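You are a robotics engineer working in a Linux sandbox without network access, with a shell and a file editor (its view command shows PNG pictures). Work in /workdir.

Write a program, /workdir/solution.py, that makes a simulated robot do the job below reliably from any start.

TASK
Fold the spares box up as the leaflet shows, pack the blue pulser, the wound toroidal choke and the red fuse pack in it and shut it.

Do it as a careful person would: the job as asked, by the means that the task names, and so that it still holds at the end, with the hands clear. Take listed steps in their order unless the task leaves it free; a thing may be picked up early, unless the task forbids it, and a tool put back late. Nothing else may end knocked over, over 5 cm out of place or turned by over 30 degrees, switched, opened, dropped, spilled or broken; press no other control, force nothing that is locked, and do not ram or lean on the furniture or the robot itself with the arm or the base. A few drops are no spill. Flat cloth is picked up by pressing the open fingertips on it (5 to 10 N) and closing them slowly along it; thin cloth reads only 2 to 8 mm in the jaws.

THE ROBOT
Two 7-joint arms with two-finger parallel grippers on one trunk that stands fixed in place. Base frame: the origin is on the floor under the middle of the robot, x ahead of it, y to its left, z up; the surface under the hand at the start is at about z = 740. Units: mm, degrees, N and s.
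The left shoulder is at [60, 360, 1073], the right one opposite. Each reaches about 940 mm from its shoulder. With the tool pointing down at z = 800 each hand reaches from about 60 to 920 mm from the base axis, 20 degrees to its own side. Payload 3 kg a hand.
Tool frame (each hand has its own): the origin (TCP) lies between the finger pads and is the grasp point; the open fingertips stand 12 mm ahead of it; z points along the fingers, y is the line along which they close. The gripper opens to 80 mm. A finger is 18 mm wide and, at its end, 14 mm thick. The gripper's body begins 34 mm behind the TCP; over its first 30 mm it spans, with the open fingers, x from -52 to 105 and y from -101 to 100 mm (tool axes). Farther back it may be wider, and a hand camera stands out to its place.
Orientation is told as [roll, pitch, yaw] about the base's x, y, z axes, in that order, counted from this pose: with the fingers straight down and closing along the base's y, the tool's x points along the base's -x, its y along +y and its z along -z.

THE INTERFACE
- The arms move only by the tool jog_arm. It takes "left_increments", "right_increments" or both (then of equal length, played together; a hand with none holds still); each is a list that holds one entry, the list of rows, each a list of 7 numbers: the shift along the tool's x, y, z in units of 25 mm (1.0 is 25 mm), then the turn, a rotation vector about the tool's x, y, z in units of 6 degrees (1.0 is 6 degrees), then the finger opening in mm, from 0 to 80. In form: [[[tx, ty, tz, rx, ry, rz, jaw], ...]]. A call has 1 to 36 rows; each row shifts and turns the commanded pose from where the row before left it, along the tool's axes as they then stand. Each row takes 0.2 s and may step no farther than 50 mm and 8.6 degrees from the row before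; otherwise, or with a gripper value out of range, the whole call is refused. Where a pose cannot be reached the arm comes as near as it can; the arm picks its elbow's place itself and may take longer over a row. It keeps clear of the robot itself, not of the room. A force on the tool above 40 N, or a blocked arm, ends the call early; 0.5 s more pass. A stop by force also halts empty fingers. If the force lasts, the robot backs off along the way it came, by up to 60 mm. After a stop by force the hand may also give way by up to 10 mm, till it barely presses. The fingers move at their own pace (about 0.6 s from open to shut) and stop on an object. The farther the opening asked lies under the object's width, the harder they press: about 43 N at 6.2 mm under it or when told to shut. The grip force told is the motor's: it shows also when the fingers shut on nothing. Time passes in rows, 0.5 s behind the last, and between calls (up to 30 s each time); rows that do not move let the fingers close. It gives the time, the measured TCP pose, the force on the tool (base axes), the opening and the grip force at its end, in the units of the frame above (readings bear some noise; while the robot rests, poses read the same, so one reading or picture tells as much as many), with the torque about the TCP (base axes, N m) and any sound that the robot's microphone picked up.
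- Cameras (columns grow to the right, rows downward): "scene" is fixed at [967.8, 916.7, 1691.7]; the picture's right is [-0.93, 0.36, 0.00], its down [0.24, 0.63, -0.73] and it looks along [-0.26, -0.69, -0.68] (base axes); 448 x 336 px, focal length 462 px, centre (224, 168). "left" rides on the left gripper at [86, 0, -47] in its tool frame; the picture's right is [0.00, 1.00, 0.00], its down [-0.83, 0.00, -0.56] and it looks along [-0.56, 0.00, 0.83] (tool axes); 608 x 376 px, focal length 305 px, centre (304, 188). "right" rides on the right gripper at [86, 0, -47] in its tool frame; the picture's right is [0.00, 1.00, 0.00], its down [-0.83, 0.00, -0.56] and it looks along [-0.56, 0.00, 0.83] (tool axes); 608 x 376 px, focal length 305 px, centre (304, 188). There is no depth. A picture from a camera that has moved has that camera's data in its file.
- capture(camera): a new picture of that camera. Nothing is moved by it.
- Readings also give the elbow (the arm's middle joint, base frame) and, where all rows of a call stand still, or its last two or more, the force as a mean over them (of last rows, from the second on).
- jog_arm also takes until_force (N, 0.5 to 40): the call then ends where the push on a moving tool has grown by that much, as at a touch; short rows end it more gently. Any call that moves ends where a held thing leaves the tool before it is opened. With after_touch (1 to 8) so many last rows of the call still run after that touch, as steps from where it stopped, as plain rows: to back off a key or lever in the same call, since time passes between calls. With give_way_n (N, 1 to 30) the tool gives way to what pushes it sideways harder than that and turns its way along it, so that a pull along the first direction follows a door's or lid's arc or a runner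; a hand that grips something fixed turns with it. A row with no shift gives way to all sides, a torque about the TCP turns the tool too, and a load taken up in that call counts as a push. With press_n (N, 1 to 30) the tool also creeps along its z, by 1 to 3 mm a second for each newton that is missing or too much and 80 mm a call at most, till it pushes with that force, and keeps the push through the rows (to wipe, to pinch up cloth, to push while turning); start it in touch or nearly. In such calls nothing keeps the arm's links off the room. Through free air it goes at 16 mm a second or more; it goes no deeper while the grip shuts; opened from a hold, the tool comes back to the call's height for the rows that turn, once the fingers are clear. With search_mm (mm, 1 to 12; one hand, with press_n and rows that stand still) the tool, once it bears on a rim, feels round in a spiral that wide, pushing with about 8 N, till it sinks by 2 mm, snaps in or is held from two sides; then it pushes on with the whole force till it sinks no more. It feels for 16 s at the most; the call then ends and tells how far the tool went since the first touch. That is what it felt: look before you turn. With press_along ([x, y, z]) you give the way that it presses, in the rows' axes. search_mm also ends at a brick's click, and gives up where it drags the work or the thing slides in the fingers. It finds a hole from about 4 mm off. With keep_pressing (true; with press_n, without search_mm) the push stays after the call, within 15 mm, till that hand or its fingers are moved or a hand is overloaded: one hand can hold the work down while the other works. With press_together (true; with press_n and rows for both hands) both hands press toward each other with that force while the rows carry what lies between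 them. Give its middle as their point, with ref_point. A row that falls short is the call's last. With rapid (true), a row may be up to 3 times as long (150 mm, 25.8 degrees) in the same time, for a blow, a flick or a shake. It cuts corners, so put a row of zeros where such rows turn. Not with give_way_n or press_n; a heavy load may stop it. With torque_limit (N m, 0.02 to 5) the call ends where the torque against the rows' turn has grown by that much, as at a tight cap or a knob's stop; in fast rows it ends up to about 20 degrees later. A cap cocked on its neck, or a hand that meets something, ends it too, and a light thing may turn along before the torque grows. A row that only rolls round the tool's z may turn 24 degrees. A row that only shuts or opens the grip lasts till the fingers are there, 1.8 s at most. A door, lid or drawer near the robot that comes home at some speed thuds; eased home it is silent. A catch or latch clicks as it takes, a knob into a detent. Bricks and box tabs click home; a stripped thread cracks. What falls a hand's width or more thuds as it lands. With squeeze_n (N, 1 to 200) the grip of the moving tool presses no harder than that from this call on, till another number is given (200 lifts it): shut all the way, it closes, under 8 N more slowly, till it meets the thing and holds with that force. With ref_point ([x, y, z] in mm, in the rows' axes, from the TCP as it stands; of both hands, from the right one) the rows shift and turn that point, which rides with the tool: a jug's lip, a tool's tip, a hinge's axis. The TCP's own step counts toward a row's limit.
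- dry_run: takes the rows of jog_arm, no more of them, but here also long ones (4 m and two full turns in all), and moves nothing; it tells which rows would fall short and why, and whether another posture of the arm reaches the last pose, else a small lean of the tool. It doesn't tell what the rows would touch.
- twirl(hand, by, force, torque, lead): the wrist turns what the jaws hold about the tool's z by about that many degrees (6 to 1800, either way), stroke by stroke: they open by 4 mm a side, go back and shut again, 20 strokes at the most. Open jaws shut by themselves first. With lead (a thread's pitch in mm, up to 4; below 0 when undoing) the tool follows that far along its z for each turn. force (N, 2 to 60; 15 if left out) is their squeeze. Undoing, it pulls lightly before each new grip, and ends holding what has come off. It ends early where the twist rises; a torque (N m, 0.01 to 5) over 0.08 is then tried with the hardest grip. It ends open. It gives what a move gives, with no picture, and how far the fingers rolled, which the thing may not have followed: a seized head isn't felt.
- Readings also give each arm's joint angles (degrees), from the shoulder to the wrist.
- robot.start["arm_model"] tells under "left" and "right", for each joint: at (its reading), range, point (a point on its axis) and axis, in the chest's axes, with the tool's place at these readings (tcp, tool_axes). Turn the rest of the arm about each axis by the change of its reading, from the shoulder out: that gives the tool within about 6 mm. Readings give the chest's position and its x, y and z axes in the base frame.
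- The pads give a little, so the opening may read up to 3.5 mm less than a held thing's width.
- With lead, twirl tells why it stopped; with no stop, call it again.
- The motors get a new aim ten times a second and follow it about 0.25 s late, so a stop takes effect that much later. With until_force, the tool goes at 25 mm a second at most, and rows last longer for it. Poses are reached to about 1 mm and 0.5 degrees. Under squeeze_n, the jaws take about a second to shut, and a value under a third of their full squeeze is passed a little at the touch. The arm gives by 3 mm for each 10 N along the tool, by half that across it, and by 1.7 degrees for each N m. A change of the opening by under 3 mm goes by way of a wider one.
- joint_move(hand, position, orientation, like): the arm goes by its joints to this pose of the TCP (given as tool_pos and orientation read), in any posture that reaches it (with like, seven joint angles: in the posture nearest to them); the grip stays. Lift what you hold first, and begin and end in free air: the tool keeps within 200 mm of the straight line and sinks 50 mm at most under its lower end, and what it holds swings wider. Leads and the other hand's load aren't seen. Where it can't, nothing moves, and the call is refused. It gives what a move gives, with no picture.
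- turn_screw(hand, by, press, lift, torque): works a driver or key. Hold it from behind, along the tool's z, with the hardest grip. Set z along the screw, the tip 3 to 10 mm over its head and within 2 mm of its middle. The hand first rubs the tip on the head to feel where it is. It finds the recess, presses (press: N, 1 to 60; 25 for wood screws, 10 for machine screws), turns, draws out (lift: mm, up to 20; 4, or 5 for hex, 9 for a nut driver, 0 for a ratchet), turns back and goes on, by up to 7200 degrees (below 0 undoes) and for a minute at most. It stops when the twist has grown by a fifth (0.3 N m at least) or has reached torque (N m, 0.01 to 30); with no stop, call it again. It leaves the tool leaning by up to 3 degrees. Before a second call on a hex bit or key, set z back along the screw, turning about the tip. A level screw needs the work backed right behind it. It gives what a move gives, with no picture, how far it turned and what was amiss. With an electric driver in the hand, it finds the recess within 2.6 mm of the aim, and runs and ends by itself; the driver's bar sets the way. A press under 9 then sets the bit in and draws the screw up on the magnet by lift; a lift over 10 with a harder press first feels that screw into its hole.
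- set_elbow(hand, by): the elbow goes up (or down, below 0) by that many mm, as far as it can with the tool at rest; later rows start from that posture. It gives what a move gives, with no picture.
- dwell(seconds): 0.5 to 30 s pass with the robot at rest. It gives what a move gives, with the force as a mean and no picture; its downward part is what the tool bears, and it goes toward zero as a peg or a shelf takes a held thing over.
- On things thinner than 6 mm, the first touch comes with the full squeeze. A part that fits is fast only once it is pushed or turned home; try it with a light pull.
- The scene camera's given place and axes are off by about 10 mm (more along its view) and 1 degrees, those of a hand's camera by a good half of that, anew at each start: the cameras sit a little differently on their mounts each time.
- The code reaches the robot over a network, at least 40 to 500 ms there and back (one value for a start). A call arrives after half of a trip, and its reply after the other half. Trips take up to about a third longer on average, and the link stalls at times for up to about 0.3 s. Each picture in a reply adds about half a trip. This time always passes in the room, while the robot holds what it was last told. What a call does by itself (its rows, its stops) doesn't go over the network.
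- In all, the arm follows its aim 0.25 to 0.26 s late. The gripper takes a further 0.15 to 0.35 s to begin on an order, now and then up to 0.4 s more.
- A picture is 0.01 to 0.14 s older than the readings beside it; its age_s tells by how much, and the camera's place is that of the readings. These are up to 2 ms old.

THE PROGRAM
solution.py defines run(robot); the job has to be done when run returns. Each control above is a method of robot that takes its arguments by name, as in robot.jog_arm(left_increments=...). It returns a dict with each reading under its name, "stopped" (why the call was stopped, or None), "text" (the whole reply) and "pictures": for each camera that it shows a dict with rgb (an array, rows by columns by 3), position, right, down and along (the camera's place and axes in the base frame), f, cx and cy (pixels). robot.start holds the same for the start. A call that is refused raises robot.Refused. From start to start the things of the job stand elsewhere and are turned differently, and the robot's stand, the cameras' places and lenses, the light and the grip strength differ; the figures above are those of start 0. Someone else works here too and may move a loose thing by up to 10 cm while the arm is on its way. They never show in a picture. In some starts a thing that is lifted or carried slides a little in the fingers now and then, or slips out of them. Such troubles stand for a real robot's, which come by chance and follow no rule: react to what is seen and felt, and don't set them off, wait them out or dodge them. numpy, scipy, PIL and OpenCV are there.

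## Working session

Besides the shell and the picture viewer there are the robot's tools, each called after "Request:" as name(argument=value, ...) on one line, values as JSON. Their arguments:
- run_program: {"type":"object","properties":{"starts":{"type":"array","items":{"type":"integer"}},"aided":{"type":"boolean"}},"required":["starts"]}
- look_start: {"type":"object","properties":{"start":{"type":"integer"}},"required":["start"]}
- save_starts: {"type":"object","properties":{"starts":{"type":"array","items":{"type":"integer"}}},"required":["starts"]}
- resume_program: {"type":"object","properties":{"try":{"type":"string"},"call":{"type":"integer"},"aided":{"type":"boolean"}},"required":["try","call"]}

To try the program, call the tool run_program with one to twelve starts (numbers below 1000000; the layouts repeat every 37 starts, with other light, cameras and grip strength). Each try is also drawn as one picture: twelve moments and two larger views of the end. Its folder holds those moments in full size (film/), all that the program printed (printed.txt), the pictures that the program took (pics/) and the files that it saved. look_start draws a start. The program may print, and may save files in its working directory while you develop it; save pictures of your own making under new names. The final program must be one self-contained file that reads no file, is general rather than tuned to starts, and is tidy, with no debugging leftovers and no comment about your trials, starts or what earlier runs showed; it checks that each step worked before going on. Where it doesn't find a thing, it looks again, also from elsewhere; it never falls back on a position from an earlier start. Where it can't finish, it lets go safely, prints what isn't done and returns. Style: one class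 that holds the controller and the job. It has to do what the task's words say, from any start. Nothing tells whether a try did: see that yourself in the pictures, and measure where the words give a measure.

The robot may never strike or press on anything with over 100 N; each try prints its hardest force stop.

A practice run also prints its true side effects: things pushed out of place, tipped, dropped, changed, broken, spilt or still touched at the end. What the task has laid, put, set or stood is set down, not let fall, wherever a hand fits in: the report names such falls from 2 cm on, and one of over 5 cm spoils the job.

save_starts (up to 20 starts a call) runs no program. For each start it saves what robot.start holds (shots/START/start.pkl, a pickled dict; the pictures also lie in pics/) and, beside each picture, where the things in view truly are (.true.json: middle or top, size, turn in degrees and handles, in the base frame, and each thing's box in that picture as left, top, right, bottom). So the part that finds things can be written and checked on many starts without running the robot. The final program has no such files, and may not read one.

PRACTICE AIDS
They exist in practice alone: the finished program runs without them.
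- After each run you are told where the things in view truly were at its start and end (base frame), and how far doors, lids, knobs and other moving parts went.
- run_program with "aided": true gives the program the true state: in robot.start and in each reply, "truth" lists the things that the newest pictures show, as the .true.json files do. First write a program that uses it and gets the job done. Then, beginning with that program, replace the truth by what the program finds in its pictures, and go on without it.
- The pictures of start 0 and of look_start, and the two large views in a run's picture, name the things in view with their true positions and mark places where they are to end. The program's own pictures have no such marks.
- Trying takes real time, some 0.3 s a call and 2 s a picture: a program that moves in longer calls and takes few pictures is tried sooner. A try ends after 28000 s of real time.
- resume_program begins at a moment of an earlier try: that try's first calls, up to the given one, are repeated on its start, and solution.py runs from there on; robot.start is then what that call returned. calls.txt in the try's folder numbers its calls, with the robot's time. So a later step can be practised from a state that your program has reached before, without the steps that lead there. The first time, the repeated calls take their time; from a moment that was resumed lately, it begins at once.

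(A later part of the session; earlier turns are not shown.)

View /workdir/pics/all.png

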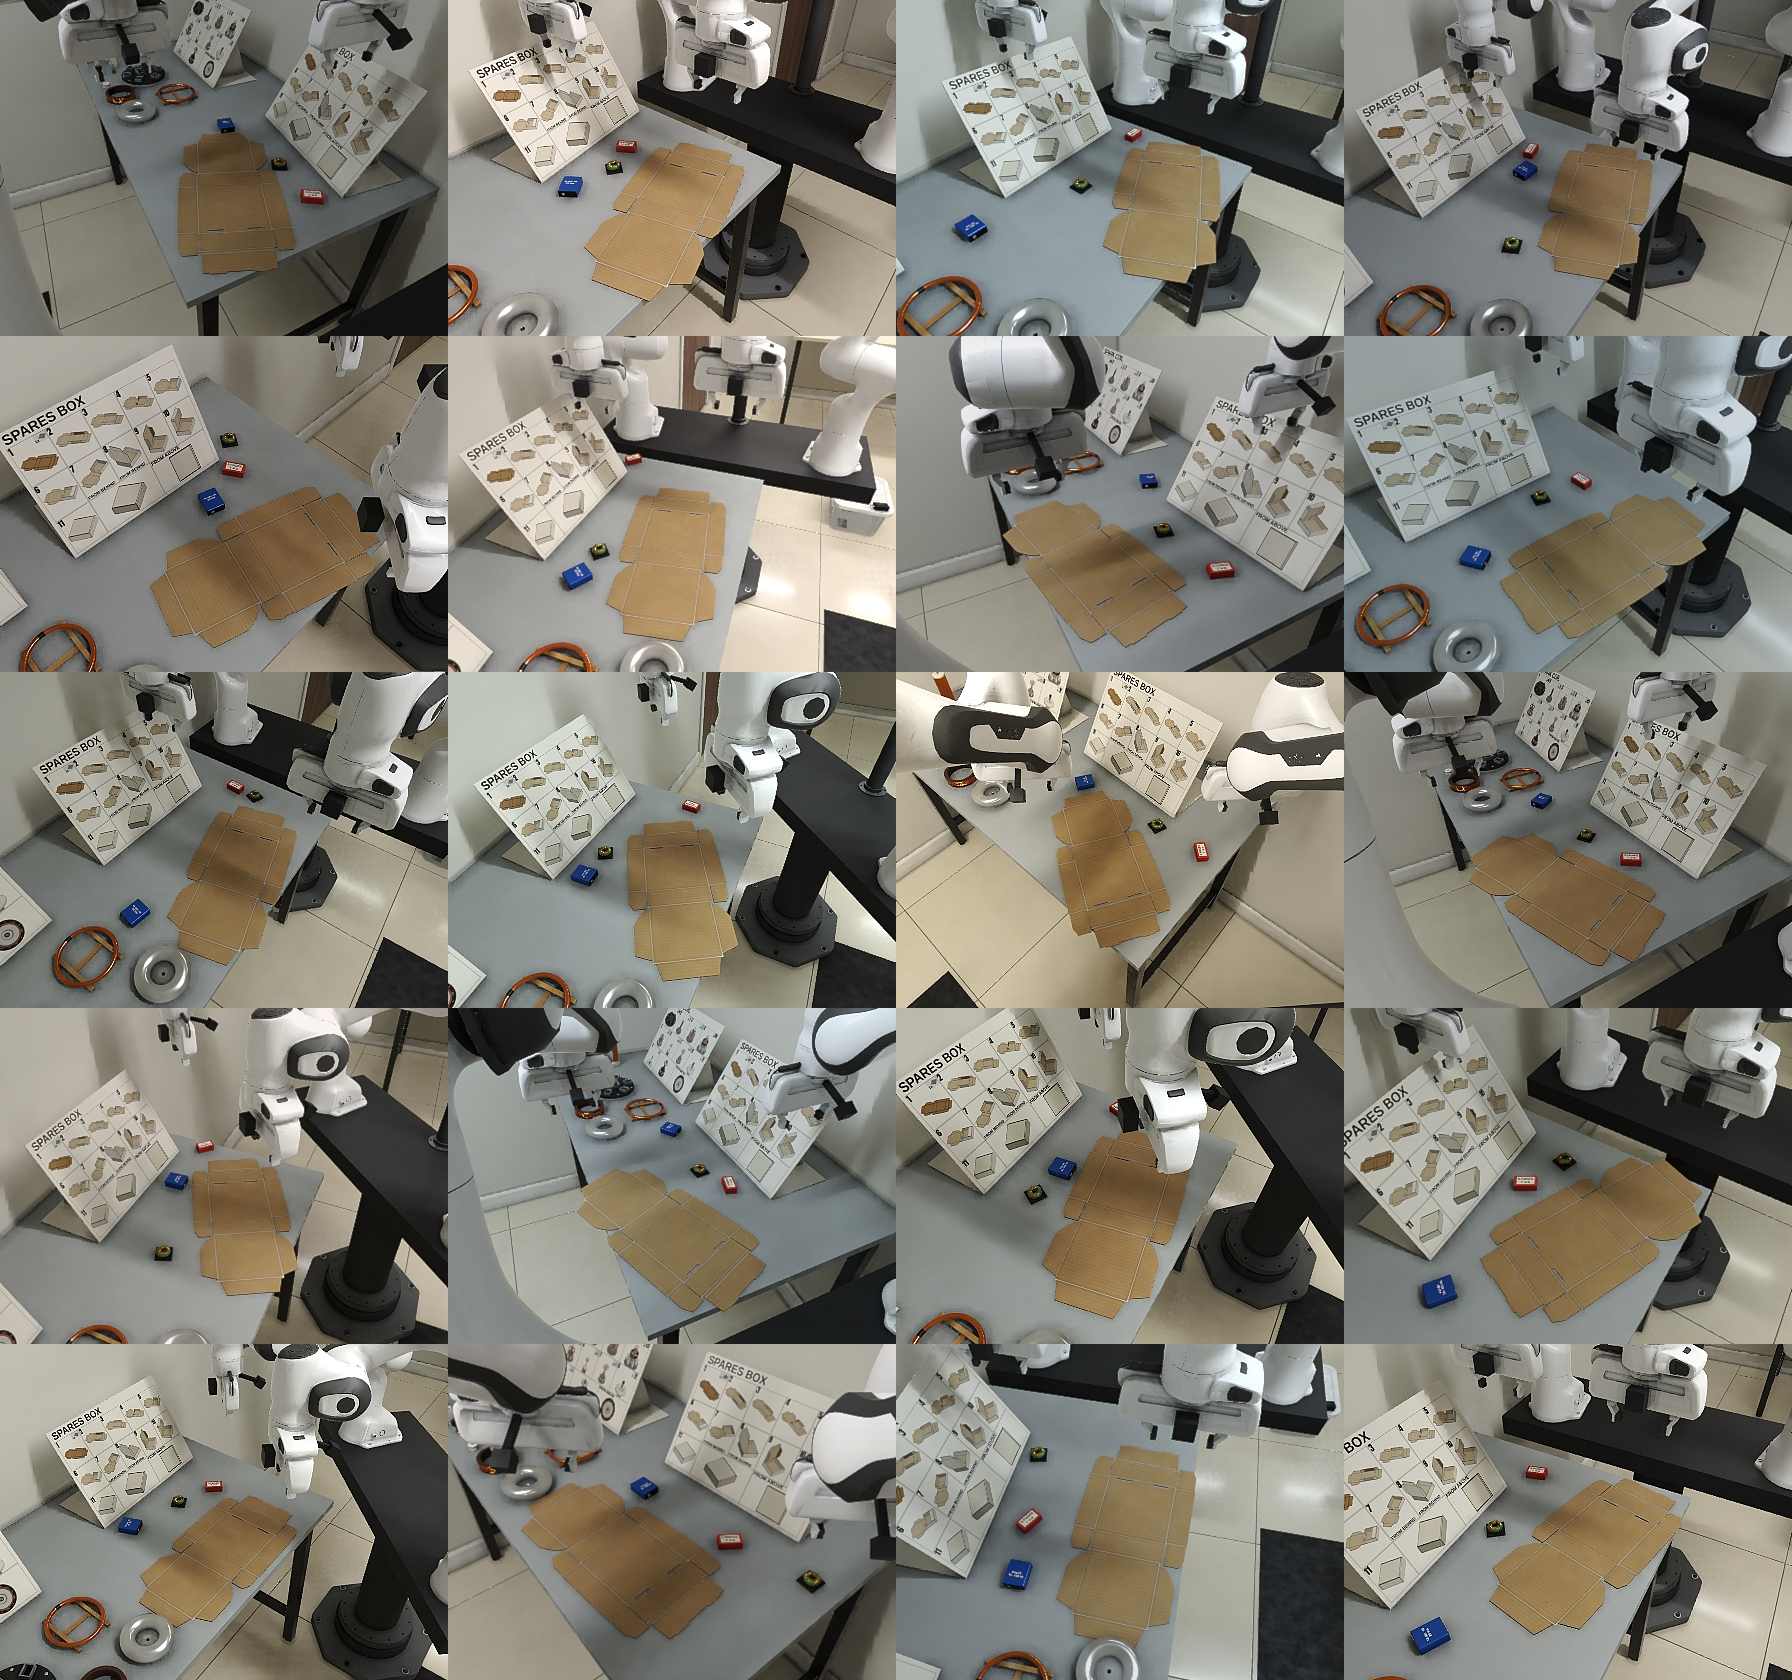

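```bash
mkdir -p /workdir/dev; cd /workdir; cat > dev/lib.py <<'EOF'
import numpy as np, cv2, pickle, json
from scipy.spatial.transform import Rotation as Rot, Slerp
np.set_printoptions(precision=1, suppress=True, linewidth=200)
DOWN = np.diag([-1., 1., -1.])
HANDS = ('left', 'right')
def rz(a): return Rot.from_euler('z', a, degrees=True).as_matrix()
def ry(a): return Rot.from_euler('y', a, degrees=True).as_matrix()
def rx(a): return Rot.from_euler('x', a, degrees=True).as_matrix()
def ori2R(o): return Rot.from_euler('xyz', o, degrees=True).as_matrix() @ DOWN
def R2ori(R): return Rot.from_matrix(R @ DOWN).as_euler('xyz', degrees=True)
def V(*a): return np.array(a, float)

class Ctl:
    def __init__(s, robot):
        s.r = robot; s.last = robot.start; s.n = 0
        s.p = {}; s.R = {}; s.j = {}
        for h in HANDS:
            s.sync(h); s.j[h] = float(np.clip(s.last[h + '_width'], 0, 80))
    def meas(s, h): return np.array(s.last[h + '_tool_pos']), ori2R(s.last[h + '_orientation'])
    def sync(s, h): s.p[h], s.R[h] = s.meas(h)
    def truth(s, res=None):
        return {t['name'].replace('spares box ', ''): t for t in (res or s.last).get('truth', [])}
    def path(s, h, wps, step=40, turn=7):
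        p, R, j = s.p[h], s.R[h], s.j[h]; out = []
        for w in wps:
            q = p if w[0] is None else np.array(w[0], float)
            Q = R if len(w) < 2 or w[1] is None else w[1]
            j = j if len(w) < 3 or w[2] is None else w[2]
            rv = Rot.from_matrix(R.T @ Q).as_rotvec()
            n = max(1, int(np.ceil(max(np.linalg.norm(q - p) / step, np.degrees(np.linalg.norm(rv)) / turn) - 1e-6)))
            if len(w) > 3: n = max(n, w[3])
            for i in range(1, n + 1):
                out.append((p + (q - p) * i / n, R @ Rot.from_rotvec(rv * i / n).as_matrix(), j))
            p, R = q, Q
        return out
    def move(s, left=None, right=None, step=40, turn=7, tag='', **kw):
        P = {h: s.path(h, w, step, turn) for h, w in (('left', left), ('right', right)) if w}
        n = max(len(v) for v in P.values())
        for h in P: P[h] += [P[h][-1]] * (n - len(P[h]))
        for a in range(0, n, 36):
            args = {}
            for h in P:
                rows = []
                for q, Q, j in P[h][a:a + 36]:
                    rows.append([*map(float, s.R[h].T @ (q - s.p[h]) / 25), *map(float, Rot.from_matrix(s.R[h].T @ Q).as_rotvec(degrees=True) / 6), float(j)])
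                    s.p[h], s.R[h], s.j[h] = q, Q, j
                args[h + '_increments'] = [rows]
            s.last = s.r.jog_arm(**args, **kw); s.n += 1
            s.log(tag, P)
            if s.last['stopped']:
                for h in P: s.sync(h)
                break
        return s.last
    def log(s, tag, hs=HANDS):
        L = s.last
        t = f"#{s.n} {tag} t={L['time_s']}"
        for h in hs:
            p, R = s.meas(h)
            t += f" | {h[0]} p={p} e={p - s.p[h]} er={Rot.from_matrix(R @ s.R[h].T).as_rotvec(degrees=True)} F={L[h + '_force']} w={L[h + '_width']} g={L[h + '_finger_force']}"
        if L['stopped']: t += ' STOP ' + str(L['stopped'])
        print(t)
    def cap(s, cam):
        res = s.r.capture(camera=cam); s.n += 1
        return res
EOF
cat > dev/e1.py <<'EOF'
def run(robot):
    c = Ctl(robot); T = c.truth()
    print(list(T))
    lf = T['leaflet']; C = np.array(lf['centre']); A = rz(lf['yaw'] - 180)
    n = A @ V(0, .83, .56); up = A @ V(0, -.56, .83); ax = A @ V(1, 0, 0)
    R = A @ rz(-90) @ ry(-25) @ DOWN
    first = True
    for u in (90, 0, -60):
        for x in ((-130, 0, 130) if u != 0 else (130, 0, -130)):
            cam = C + n * 150 + up * u + ax * x
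            p = cam - R @ V(86, 0, -47)
            r = c.move(right=[(p, R, 80)])
            if first: print(r['text'], list(r), list(r['pictures'])); first = False
            r = c.cap('right')
    print(r['text'], list(r))
    c.move(right=[(V(450, -250, 1100), DOWN)])
    b = T['spares box']; B = rz(b['yaw']); C = np.array(b['centre'])
    R = B @ rz(90) @ ry(25) @ DOWN
    for y in (-110, 0, 110, 220):
        cam = C + B @ V(0, y, 230)
        c.move(left=[(cam - R @ V(86, 0, -47), R)])
        r = c.cap('left')
    for t in r['truth']: print(t)
EOF
cat dev/lib.py dev/e1.py > solution.py
```

```text
(no output)
```

Request:
run_program(starts=[4], aided=true)

```text
start 4: the program ran to its end; ended at 29 s after 27 calls; force stops 0; side effects: none; picture: runs/003_start4/film.png
truly, at the start (base frame, mm): spares box middle [505.0, -14.0, 741.0], turned -90.0 degrees; blue pulser middle [556.0, -195.0, 750.0], turned -71.0 degrees; spares box inside top [507.0, -14.0, 743.0], turned -90.0 degrees; wound toroidal choke middle [652.0, -195.0, 750.0], turned 15.0 degrees; red fuse pack middle [365.0, -227.0, 750.0], turned -136.0 degrees; leaflet middle [515.0, -393.0, 873.0], turned 176.0 degrees; spares box left side middle [506.0, 92.0, 741.0], turned to 0.0 degrees (shut 90.0, open 0.0); spares box front wall middle [402.0, -13.0, 741.0], turned to -0.0 degrees (shut 90.0, open 0.0); spares box left front ear middle [401.0, 92.0, 741.0], turned to -0.0 degrees (shut 90.0, open 0.0); spares box wall top middle [375.0, -13.0, 741.0], turned to -0.0 degrees (shut 90.0, open 0.0); spares box back wall middle [609.0, -15.0, 741.0], turned to -0.0 degrees (shut 90.0, open 0.0); spares box left back ear middle [609.0, 91.0, 741.0], turned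 to 0.0 degrees (shut 90.0, open 0.0); spares box inner wall middle [348.0, -13.0, 741.0], turned to 0.0 degrees (shut 90.0, open 0.0); spares box right side middle [505.0, -120.0, 741.0], turned to 0.0 degrees (shut 90.0, open 0.0); spares box right front ear middle [400.0, -119.0, 741.0], turned to -0.0 degrees (shut 90.0, open 0.0); spares box right back ear middle [607.0, -120.0, 741.0], turned to 0.0 degrees (shut 90.0, open 0.0)
truly, at the end (base frame, mm): spares box middle [505.0, -14.0, 741.0], turned -90.0 degrees; blue pulser middle [556.0, -195.0, 750.0], turned -71.0 degrees; spares box inside top [507.0, -14.0, 743.0], turned -90.0 degrees; wound toroidal choke middle [652.0, -195.0, 750.0], turned 15.0 degrees; spares box lid middle [707.0, -15.0, 741.0], turned to 0.0 degrees (shut 90.0, open 0.0); spares box back wall middle [609.0, -15.0, 741.0], turned to -0.0 degrees (shut 90.0, open 0.0); spares box left lid wing middle [710.0, 80.0, 741.0], turned to 0.0 degrees (shut 90.0, open 0.0); spares box right lid wing middle [709.0, -111.0, 741.0], turned to 0.0 degrees (shut 90.0, open 0.0); spares box lid flap middle [800.0, -16.0, 741.0], turned to 0.0 degrees (shut 90.0, open 0.0); spares box left back ear middle [609.0, 91.0, 741.0], turned to 0.0 degrees (shut 90.0, open 0.0); spares box right back ear middle [607.0, -120.0, 741.0], turned to 0.0 degrees (shut 90.0, open 0.0); spares box left side middle [506.0, 92.0, 741.0], turned to 0.0 degrees (shut 90.0, open 0.0); spares box right side middle [505.0, -120.0, 741.0], turned to 0.0 degrees (shut 90.0, open 0.0); spares box front wall middle [402.0, -13.0, 741.0], turned to -0.0 degrees (shut 90.0, open 0.0); leaflet middle [515.0, -393.0, 873.0], turned 176.0 degrees; small toroid middle [972.0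, 45.0, 757.0], turned 180.0 degrees
truly, parts that move: spares box left side turns from 90 (shut) to 0 (open) degrees: 0 at the start, 0 to 0 on the way, 0 at the end; spares box front wall turns from 90 (shut) to 0 (open) degrees: -0 at the start, -0 to -0 on the way, -0 at the end; spares box left front ear turns from 90 (shut) to 0 (open) degrees: -0 at the start, -0 to -0 on the way, -0 at the end; spares box wall top turns from 90 (shut) to 0 (open) degrees: -0 at the start, -0 to -0 on the way, -0 at the end; spares box back wall turns from 90 (shut) to 0 (open) degrees: -0 at the start, -0 to -0 on the way, -0 at the end; spares box left back ear turns from 90 (shut) to 0 (open) degrees: 0 at the start, 0 to 0 on the way, 0 at the end; spares box inner wall turns from 90 (shut) to 0 (open) degrees: 0 at the start, 0 to 0 on the way, 0 at the end; spares box right side turns from 90 (shut) to 0 (open) degrees: 0 at the start, 0 to 0 on the way, 0 at the end
07.0, -14.0, 743.0], 'size': [136.0, 121.0], 'yaw': -90.0}
{'name': 'wound toroidal choke', 'centre': [652.0, -195.0, 750.0], 'size': [42.0, 42.0, 20.0], 'yaw': 15.0, 'tilt': 0, 'foot_top_z': [740.0, 760.0]}
{'name': 'red fuse pack', 'centre': [365.0, -227.0, 750.0], 'size': [52.0, 30.0, 20.0], 'yaw': -136.0, 'tilt': 0, 'foot_top_z': [740.0, 760.0]}
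{'name': 'spares box lid', 'centre': [707.0, -15.0, 741.0], 'moves': 'turns', 'axis': [-0.01, -1.0, 0.0], 'pivot': [632.0, -15.0, 741.0], 'now': 0.0, 'shut_open': [90.0, 0.0]}
{'name': 'spares box back wall', 'centre': [609.0, -15.0, 741.0], 'moves': 'turns', 'axis': [-0.01, -1.0, 0.0], 'pivot': [584.0, -15.0, 741.0], 'now': -0.0, 'shut_open': [90.0, 0.0]}
{'name': 'spares box left lid wing', 'centre': [710.0, 80.0, 741.0], 'handles': [[721.0, 93.0, 741.0]], 'moves': 'turns', 'axis': [1.0, -0.01, 0.0], 'pivot': [707.0, 62.0, 741.0], 'now': 0.0, 'shut_open': [90.0, 0.0]}
{'name': 'spares box right lid wing', 'centre': [709.0, -111.0, 741.0], 'handles': [[720.0, -125.0, 741.0]], 'moves': 'turns', 'axis': [-1.0, 0.01, 0.0], 'pivot': [706.0, -92.0, 741.0], 'now': 0.0, 'shut_open': [90.0, 0.0]}
{'name': 'spares box lid flap', 'centre': [800.0, -16.0, 741.0], 'handles': [[812.0, -16.0, 741.0]], 'moves': 'turns', 'axis': [-0.01, -1.0, 0.0], 'pivot': [780.0, -16.0, 741.0], 'now': 0.0, 'shut_open': [90.0, 0.0]}
{'name': 'spares box left back ear', 'centre': [609.0, 91.0, 741.0], 'handles': [[629.0, 81.0, 741.0]], 'moves': 'turns', 'axis': [-0.01, -1.0, 0.0], 'pivot': [582.0, 92.0, 741.0], 'now': 0.0, 'shut_open': [90.0, 0.0]}
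{'name': 'spares box right back ear', 'centre': [607.0, -120.0, 741.0], 'handles': [[628.0, -116.0, 741.0]], 'moves': 'turns', 'axis': [-0.01, -1.0, 0.0], 'pivot': [580.0, -121.0, 741.0], 'now': 0.0, 'shut_open': [90.0, 0.0]}
{'name': 'spares box left side', 'centre': [506.0, 92.0, 741.0], 'moves': 'turns', 'axis': [1.0, -0.01, 0.0], 'pivot': [506.0, 67.0, 741.0], 'now': 0.0, 'shut_open': [90.0, 0.0]}
{'name': 'spares box right side', 'centre': [505.0, -120.0, 741.0], 'moves': 'turns', 'axis': [-1.0, 0.01, 0.0], 'pivot': [505.0, -96.0, 741.0], 'now': 0.0, 'shut_open': [90.0, 0.0]}
{'name': 'spares box front wall', 'centre': [402.0, -13.0, 741.0], 'moves': 'turns', 'axis': [0.01, 1.0, 0.0], 'pivot': [426.0, -14.0, 741.0], 'now': -0.0, 'shut_open': [90.0, 0.0]}
{'name': 'leaflet', 'centre': [515.0, -393.0, 873.0], 'size': [420.0, 193.0, 265.0], 'yaw': 176.0, 'tilt': 0, 'foot_top_z': [740.0, 1005.0]}
```

```bash
cd /workdir; ls runs/003_start4 runs/003_start4/*/; head -c 5000 runs/003_start4/printed.txt; head -5 runs/003_start4/calls.txt | cut -c1-300
```

```text
runs/003_start4:
calls.txt
film
film.png
pics
printed.txt
solution.py

runs/003_start4/film/:
00_0s.png
01_5s.png
02_5s.png
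03_12s.png
04_12s.png
05_17s.png
06_17s.png
07_22s.png
08_22s.png
09_27s.png
10_27s.png
11_29s.png

runs/003_start4/pics/:
000_left.json
000_left.png
000_right.json
000_right.png
000_scene.json
000_scene.png
002_right.json
002_right.png
005_right.json
005_right.png
007_right.json
007_right.png
009_right.json
009_right.png
012_right.json
012_right.png
014_right.json
014_right.png
016_right.json
016_right.png
019_right.json
019_right.png
021_right.json
021_right.png
025_left.json
025_left.png
027_left.json
027_left.png
030_left.json
030_left.png
032_left.json
032_left.png
['spares box', 'blue pulser', 'inside', 'wound toroidal choke', 'red fuse pack', 'leaflet', 'left side', 'front wall', 'left front ear', 'wall top', 'back wall', 'left back ear', 'inner wall', 'right side', 'right front ear', 'right back ear']
#1  t=3.6 | r p=[ 383.3 -407.6 1024.9] e=[-0.4 -0.  -0.5] er=[ 0.   0.1 -0.1] F=[-0.2, 0.5, -0.7] w=80.3 g=0.1
time_s: 3.6
left_tool_pos: [484.1, 35.5, 1014.5]
left_orientation: [0.0, 0.0, 0.0]
left_force: [0.7, 0.0, 0.3]
left_torque: [0.02, 0.01, 0.01]
left_width: 80.1
left_finger_force: 0.0
left_joint angles: [26.0, 1.3, 11.4, 125.7, -0.4, 53.0, 37.7]
left_elbow: [132.8, 306.1, 1384.6]
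right_tool_pos: [383.3, -407.6, 1024.9]
right_orientation: [-0.1, -25.0, -94.1]
right_force: [-0.2, 0.5, -0.7]
right_torque: [-0.03, -0.01, 0.03]
right_width: 80.3
right_finger_force: 0.1
right_joint angles: [-29.5, -42.1, 33.4, 161.5, -4.0, 55.9, 92.9]
right_elbow: [-58.7, -241.4, 1353.9]
right joints allow a turn about the tool's z of: [70.0, -350.0]
chest position: [0.0, 0.3, 1073.1]
chest axes: [[1.0, 0.0, -0.0001], [0.0, 1.0, 0.0], [0.0001, 0.0, 1.0]] ['stopped', 'text', 'time_s', 'left_tool_pos', 'left_orientation', 'left_force', 'left_torque', 'left_width', 'left_finger_force', 'left_joint angles', 'left_elbow', 'right_tool_pos', 'right_orientation', 'right_force', 'right_torque', 'right_width', 'right_finger_force', 'right_joint angles', 'right_elbow', "right joints allow a turn about the tool's z of", 'chest position', 'chest axes', 'truth', 'pictures'] []
#3  t=5.4 | r p=[ 511.2 -417.  1026.5] e=[-2.1 -0.4  1.1] er=[ 0.   0.2 -0.2] F=[0.0, 0.6, 1.1] w=80.3 g=0.1
#5  t=7.4 | r p=[ 642.  -425.8 1023.4] e=[-1.  -0.1 -2. ] er=[ 0.   0.2 -0.2] F=[0.8, -1.0, -1.0] w=80.3 g=0.1
#7  t=9.1 | r p=[ 647.4 -374.2  950.2] e=[ 0.9  1.2 -0.5] er=[ 0.   0.1 -0.1] F=[0.4, 0.7, 0.6] w=80.3 g=0.1
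#9  t=11.6 | r p=[ 519.  -366.1  950.1] e=[ 2.1  0.3 -0.6] er=[ 0.1 -0.  -0.1] F=[0.3, -0.7, -0.1] w=80.3 g=0.1
#11  t=13.4 | r p=[ 385.1 -358.4  952.4] e=[-2.1 -1.1  1.7] er=[ 0.1 -0.2 -0. ] F=[-1.1, -0.5, 0.0] w=80.3 g=0.0
#13  t=14.9 | r p=[ 384.5 -324.2  901.3] e=[-5.  -0.4  0.4] er=[-0.2  0.1 -0.1] F=[0.0, -0.3, -0.3] w=80.3 g=0.0
#15  t=16.6 | r p=[ 517.1 -331.9  901.8] e=[-2.1  1.   0.9] er=[-0.1  0.3 -0.1] F=[-0.2, 0.9, -0.4] w=80.3 g=0.1
#17  t=18.4 | r p=[ 646.3 -346.2  899.9] e=[-2.6 -4.3 -1. ] er=[-0.1  0.3 -0.2] F=[-0.8, 0.0, 0.5] w=80.3 g=0.0
taken ['stopped', 'text', 'taken', 'truth', 'pictures']
#19  t=22.4 | r p=[ 451.5 -249.6 1099.5] e=[ 1.5  0.4 -0.5] er=[ 0.2 -0.2 -0.1] F=[0.3, -1.0, 0.8] w=80.3 g=0.2
#20  t=23.9 | l p=[452.4 -10.7 892.8] e=[-0.7  3.3  0.7] er=[ 0.1  0.1 -0.2] F=[0.2, 0.1, 1.1] w=80.1 g=0.0
#22  t=25.6 | l p=[559.4 -12.6 893.1] e=[-3.7  1.4  1. ] er=[ 0.1  0.2 -0.2] F=[-0.4, -0.6, -0.1] w=80.1 g=0.1
#24  t=27.4 | l p=[670.7 -13.5 892.1] e=[-2.4  0.5  0. ] er=[ 0.1  0.1 -0.1] F=[0.0, -0.9, -0.8] w=80.1 g=0.1
#26  t=28.9 | l p=[679.6 -13.8 891.7] e=[-103.5    0.2   -0.4] er=[ 0.   0.  -0.1] F=[0.2, 0.5, 0.5] w=80.1 g=0.0
{'name': 'spares box', 'centre': [505.0, -14.0, 741.0], 'size': [163.0, 158.0, 3.0], 'yaw': -90.0, 'tilt': 0, 'foot_top_z': [740.0, 743.0]}
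{'name': 'blue pulser', 'centre': [556.0, -195.0, 750.0], 'size': [46.0, 55.0, 21.0], 'yaw': -71.0, 'tilt': 0, 'foot_top_z': [740.0, 761.0]}
{'name': 'spares box inside', 'top': [507.0, -14.0, 743.0], 'size': [136.0, 121.0], 'yaw': -90.0}
{'name': 'wound toroidal choke', 'centre': [652.0, -195.0, 750.0], 'size': [42.0, 42.0, 20.0], 'yaw': 15.0, 'tilt': 0, 'foot_top_z': [740.0, 760.0]}
{'name': 'red fuse pack', 'centre': [365.0, -227.0, 750.0], 'size': [52.0, 30.0, 20.0], 'yaw': -136.0, 'tilt': 0, 'foot_top_z': [740.0, 760.0]}
{'name': 'spares box lid', 'centre': [707.0, -15.0, 741.0], 'moves': 'turns', 'axis': [-0.01, -1.0, 0.0], 'pivot': [632.0, -15.0, 741.0], 'now': 0.0, 'shut_open': [90.0, 0.0]}
{'name': 'spares box back wall', 'centre': [609.0, -15.0, 741.0], 'moves': 'turns', 'axis': [-0.01, -1.0, 0.0], 'pivot': [584.0, -15.0, 741.0], 'now': -0.0, 'shut_open': [90.0, 0.0]}
{'name': 'spares box left lid wing', 'centre': [710.0, 80.0, 741.0], 'handles': [[721.0, 93.0, 741.0]], 'moves': 'turns', 'axis': [1.0, -0.01, 0.0], 'pivot': [707.0, 62.0, 741.0], 'now': 0.0, 'shut_open': [90.0, 0.0]}
{'name': 'spares box right lid wing', 'centre': [709.0, -111.0, 741.0], 'handles': [[720.0, -125.0, 741.0]], 'moves': 'turns', 'axis': [-1.0, 0.01, 0.0], 'pivot': [706.0, -92.0, 741.0], 'now': 0.0, 'shut_open': [90.0, 0.0]}
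{'name': 'spares box lid flap', 'centre': [800.0, -16.0, 741.0], 'handles': [[812.0, -16.0, 741.0]], 'moves': 'turns', 'axis': [-0.01, -1.0, 0.0], 'pivot': [780.0, -16.0, 741.0], 'now': 0.0, 'shut_open': [90.0, 0.0]}
{'name': 'spares box left back ear', 'centre': [609.0, 91.0, 741.0], 'handles': [[629.0, 81.0, 741.0]], 'moves': 'turns', 'axis': [-0.01, -1.0, 0.0], 'pivot': [582.0, 92.0, 741.0], 'now': 0.0, 'shut_open': [90.0, 0.0]}
{'name': 'spares box right back ear', 'centre': [607.0, -120.0, 741.0], 'ha1 3.6 s jog_arm
2 3.8 s capture
3 5.4 s jog_arm
4 5.6 s capture
5 7.4 s jog_arm
```

View /workdir/runs/003_start4/film.png

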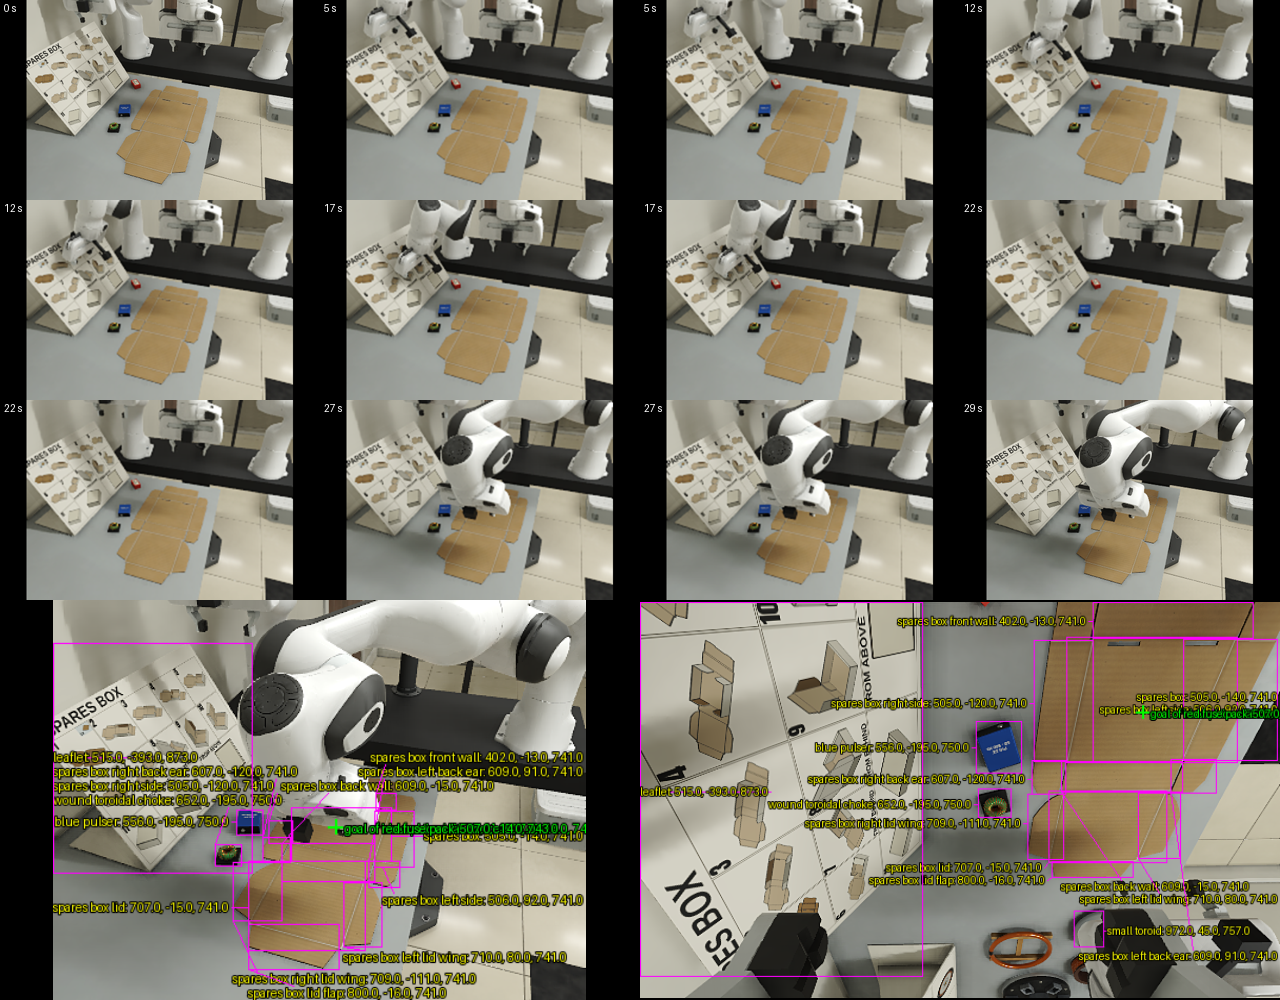

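```bash
cd /workdir; python3 -c "
from PIL import Image
W=Image.new('RGB',(608*3,376*3))
for i,n in enumerate([7,5,2,9,12,14,21,19,16]):
    W.paste(Image.open(f'runs/003_start4/pics/{n:03d}_right.png').rotate(180),(608*(i%3),376*(i//3)))
W.save('pics/a.png')
"
```

```text
(no output)
```

View /workdir/pics/a.png

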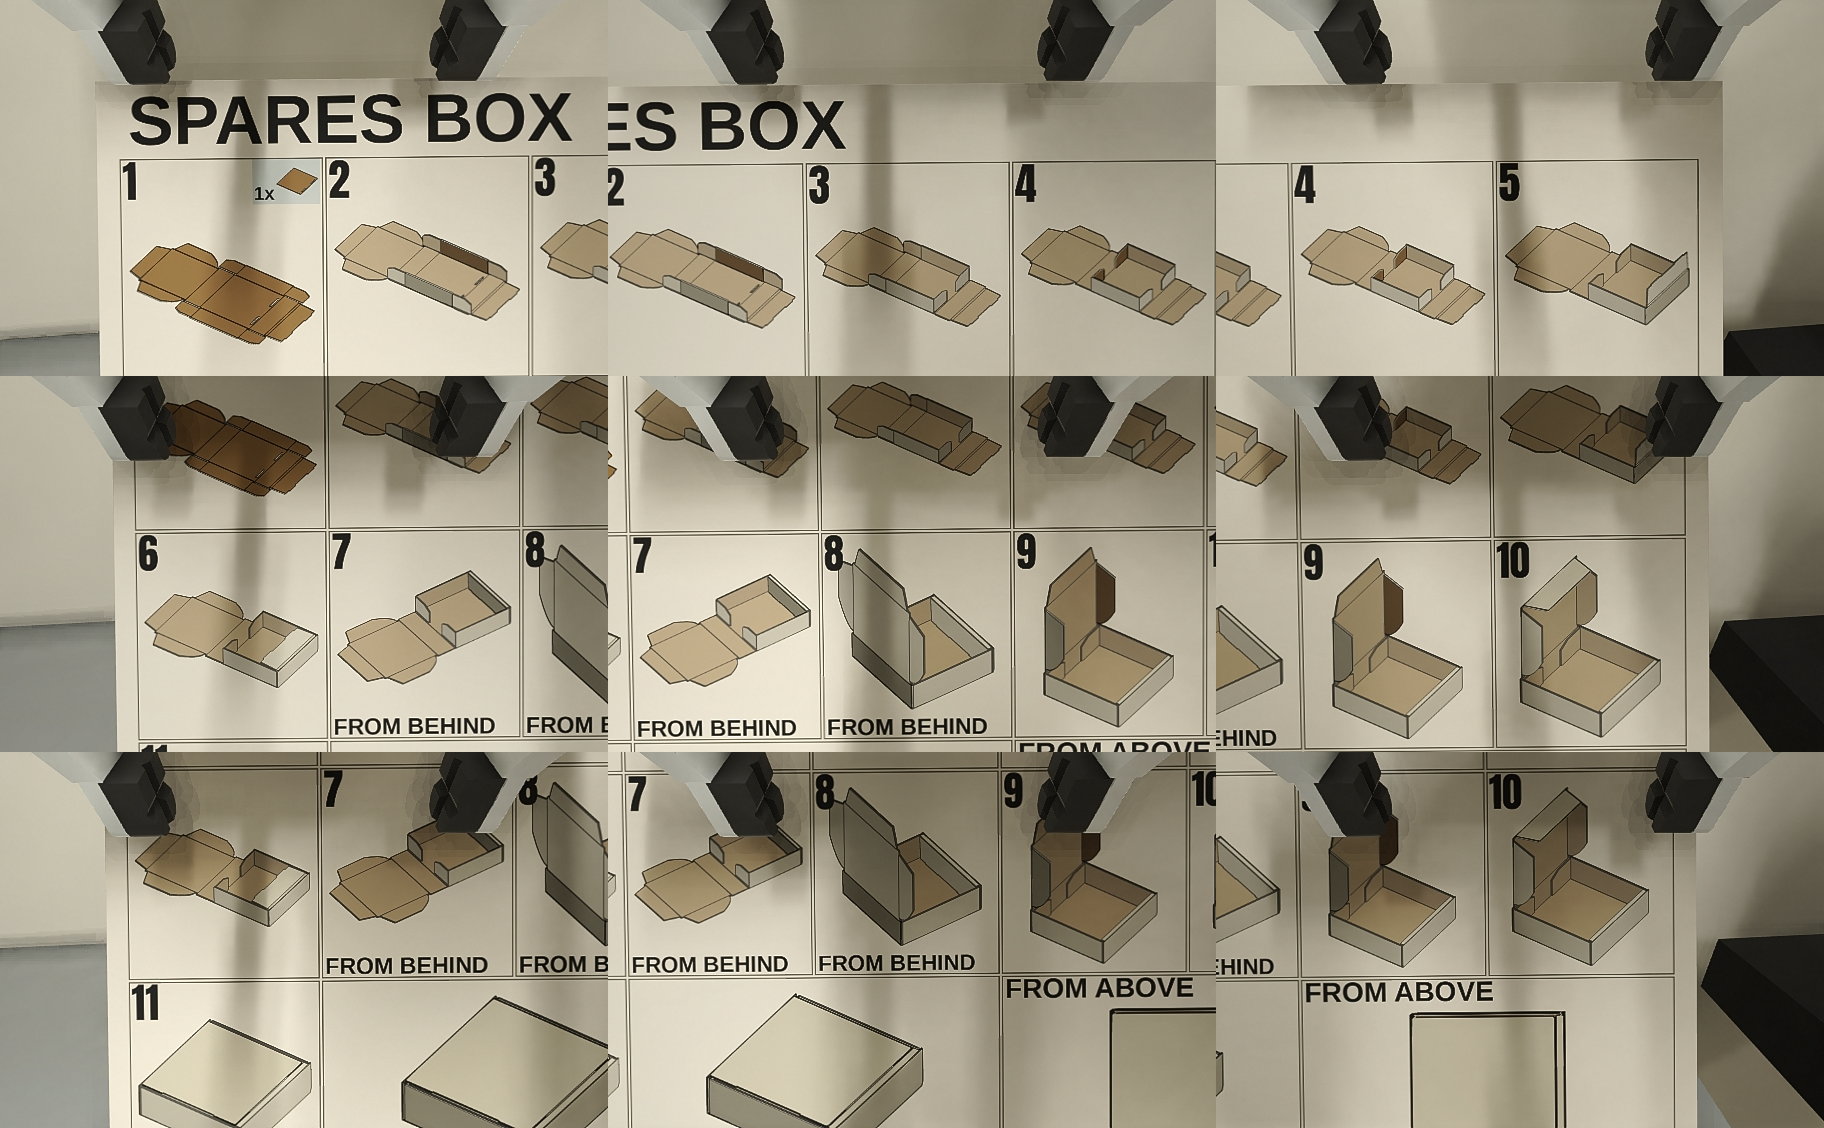

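```bash
cd /workdir; cat > dev/tools.py <<'EOF'
import numpy as np, cv2, json, os, pickle
from PIL import Image
def load(path):
    d=json.load(open(path.replace('.png','.json'))); d['rgb']=np.array(Image.open(path).convert('RGB')); return d
def proj(pic,P):
    d=np.asarray(P,float)-np.array(pic['position'])
    z=d@np.array(pic['along'])
    return np.stack([pic['cx']+pic['f']*(d@np.array(pic['right']))/z, pic['cy']+pic['f']*(d@np.array(pic['down']))/z],-1)
def truths(s):
    T={}
    for c in ['scene','left','right']:
        for t in json.load(open(f'/workdir/shots/{s}/pics/000_{c}.true.json'))['things']: T[t['name'].replace('spares box ','')]=t
    return T
STARTS=[s for s in range(200) if os.path.exists(f'/workdir/shots/{s}/start.pkl')]
EOF
cat > /tmp/a.py <<'EOF'
import sys; sys.path.insert(0,'/workdir/dev')
from tools import *
from collections import defaultdict
D=defaultdict(list)
for s in STARTS:
    T=truths(s); b=T['spares box']
    pts=[T[n][k] for n in ['lid','lid flap','back wall','front wall','inner wall','wall top'] if n in T for k in ['centre','pivot']]+[b['centre']]
    pts=np.array(pts)[:,:2]; u=np.linalg.svd(pts-pts.mean(0))[2][0]
    a=np.radians(b['yaw']); 
    if u@[-np.sin(a),np.cos(a)]<0:u=-u
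    R=np.array([[u[1],-u[0]],u])
    for n,t in T.items():
        if 'pivot' in t:
            D[n].append(np.r_[R@(np.array(t['pivot'][:2])-b['centre'][:2]),R@(np.array(t['centre'][:2])-b['centre'][:2])])
for n in D: print(n,len(D[n]),np.mean(D[n],0).round(2),np.std(D[n],0).round(1))
a=np.radians(-90.4); C=np.array([505.3,-14.2,743])
X,Y=np.meshgrid(np.arange(-200,340,1/3.),np.arange(-150,150,1/3.))
P=C+Y[...,None]*np.array([np.cos(a),np.sin(a),0])+X[...,None]*np.array([-np.sin(a),np.cos(a),0])
out=[]
for n in [25,32]:
    pic=load(f'/workdir/runs/003_start4/pics/{n:03d}_left.png'); uv=proj(pic,P).astype(np.float32)-.5
    im=cv2.remap(pic['rgb'],uv[...,0],uv[...,1],cv2.INTER_CUBIC)
    for x in range(-200,340,50):
        for y in range(-150,150,50): cv2.drawMarker(im,((x+200)*3,(y+150)*3),(0,255,0),cv2.MARKER_CROSS,8)
    out.append(im)
Image.fromarray(np.vstack(out)).save('/workdir/pics/a.png')
EOF
python3 /tmp/a.py
```

```text
left back ear 38 [-106.19   75.7  -105.49  102.7 ] [0.4 0.4 0.3 0.4]
back wall 39 [-2.0000e-02  7.9050e+01  1.0000e-02  1.0327e+02] [0.4 0.4 0.4 0.4]
left side 34 [-8.1520e+01  2.0000e-02 -1.0572e+02 -3.0000e-02] [0.3 0.4 0.4 0.4]
left lid wing 34 [-77.07 201.44 -95.33 204.38] [0.4 0.5 0.4 0.4]
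lid 32 [-3.0000e-02  1.2716e+02 -1.0000e-02  2.0126e+02] [0.4 0.4 0.3 0.4]
right back ear 28 [106.21  75.74 105.58 102.76] [0.3 0.4 0.3 0.4]
left front ear 30 [-106.39  -75.71 -105.51 -104.9 ] [0.4 0.4 0.5 0.5]
inner wall 20 [-1.4000e-01 -1.3383e+02 -5.0000e-02 -1.5767e+02] [0.3 0.4 0.3 0.4]
right front ear 30 [ 106.29  -75.71  105.54 -104.97] [0.4 0.4 0.4 0.4]
front wall 27 [ 9.000e-02 -7.916e+01 -8.000e-02 -1.033e+02] [0.4 0.5 0.3 0.3]
right side 33 [ 8.1520e+01 -7.0000e-02  1.0565e+02 -2.0000e-02] [0.4 0.5 0.4 0.4]
wall top 20 [-8.0000e-02 -1.2726e+02  3.0000e-02 -1.3060e+02] [0.3 0.4 0.4 0.4]
lid flap 14 [-5.0000e-02  2.7524e+02 -1.0000e-02  2.9479e+02] [0.2 0.3 0.3 0.2]
right lid wing 16 [ 76.96 201.31  95.44 204.43] [0.3 0.4 0.4 0.5]
```

View /workdir/pics/a.png

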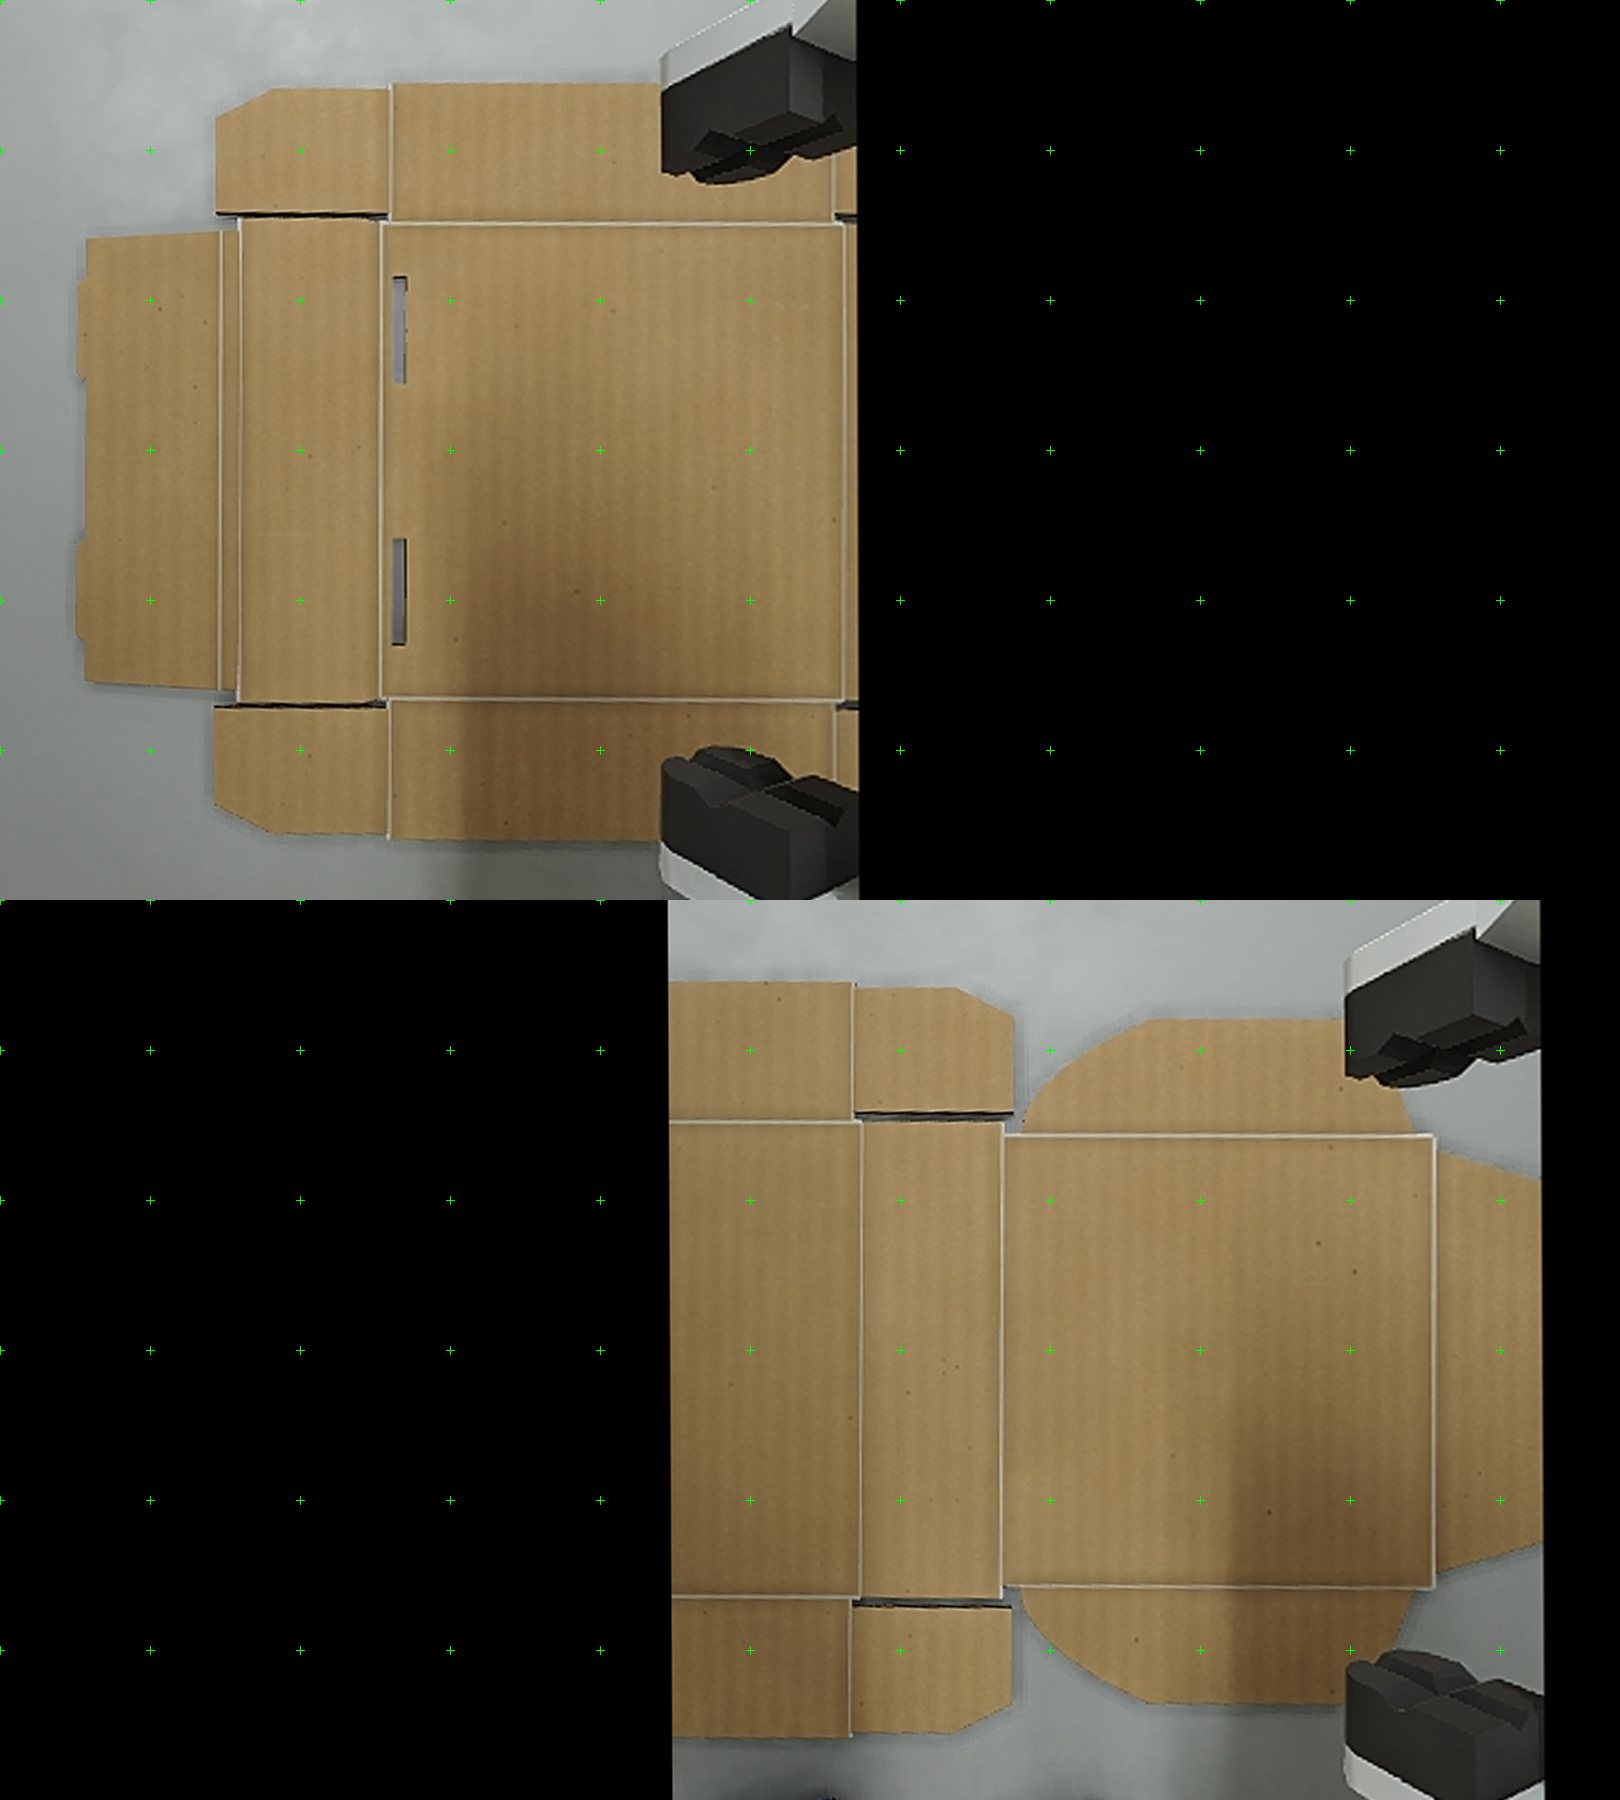

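```bash
cd /workdir; cat > dev/e2.py <<'EOF'
def lookat(cam, target, right):
    a = (target - cam) / np.linalg.norm(target - cam)
    r = right - a * (right @ a); r /= np.linalg.norm(r); d = np.cross(a, r)
    M = np.array([[0, 1, 0], [-.8274, 0, -.5617], [-.5617, 0, .8274]]).T
    R = np.column_stack([r, d, a]) @ M.T
    R = Rot.from_matrix(R).as_matrix()
    return cam - R @ V(86, 0, -47), R
def run(robot):
    c = Ctl(robot); T = c.truth()
    P = V(500, 120, 930)
    c.move(left=[(P, DOWN, 30)], right=[(V(500, -250, 1100), rz(90) @ DOWN)])
    p, R = lookat(V(500, -130, 960), P + V(0, 0, 60), V(-1, 0, 0))
    c.move(right=[(p, R, 80)])
    c.cap('right')
    c.move(left=[(P, rz(90) @ DOWN, 30)])
    c.cap('right')
    c.move(left=[(P + V(0, -60, 30), rx(-45) @ rz(90) @ DOWN, 20)])
    p, R = lookat(V(500, 0, 1020), P + V(0, -60, 30), V(-1, 0, 0))
    c.move(right=[(p + V(0, -40, 40), R, 80)])
    c.cap('right')
    c.move(right=[(p, R, 80)])
    print(c.last['text'])
    c.cap('right')
    c.cap('left')
    c.move(left=[(None, None, 0)])
    c.cap('right')
    c.cap('left')
    c.cap('scene')
EOF
cat dev/lib.py dev/e2.py > solution.py
```

```text
(no output)
```

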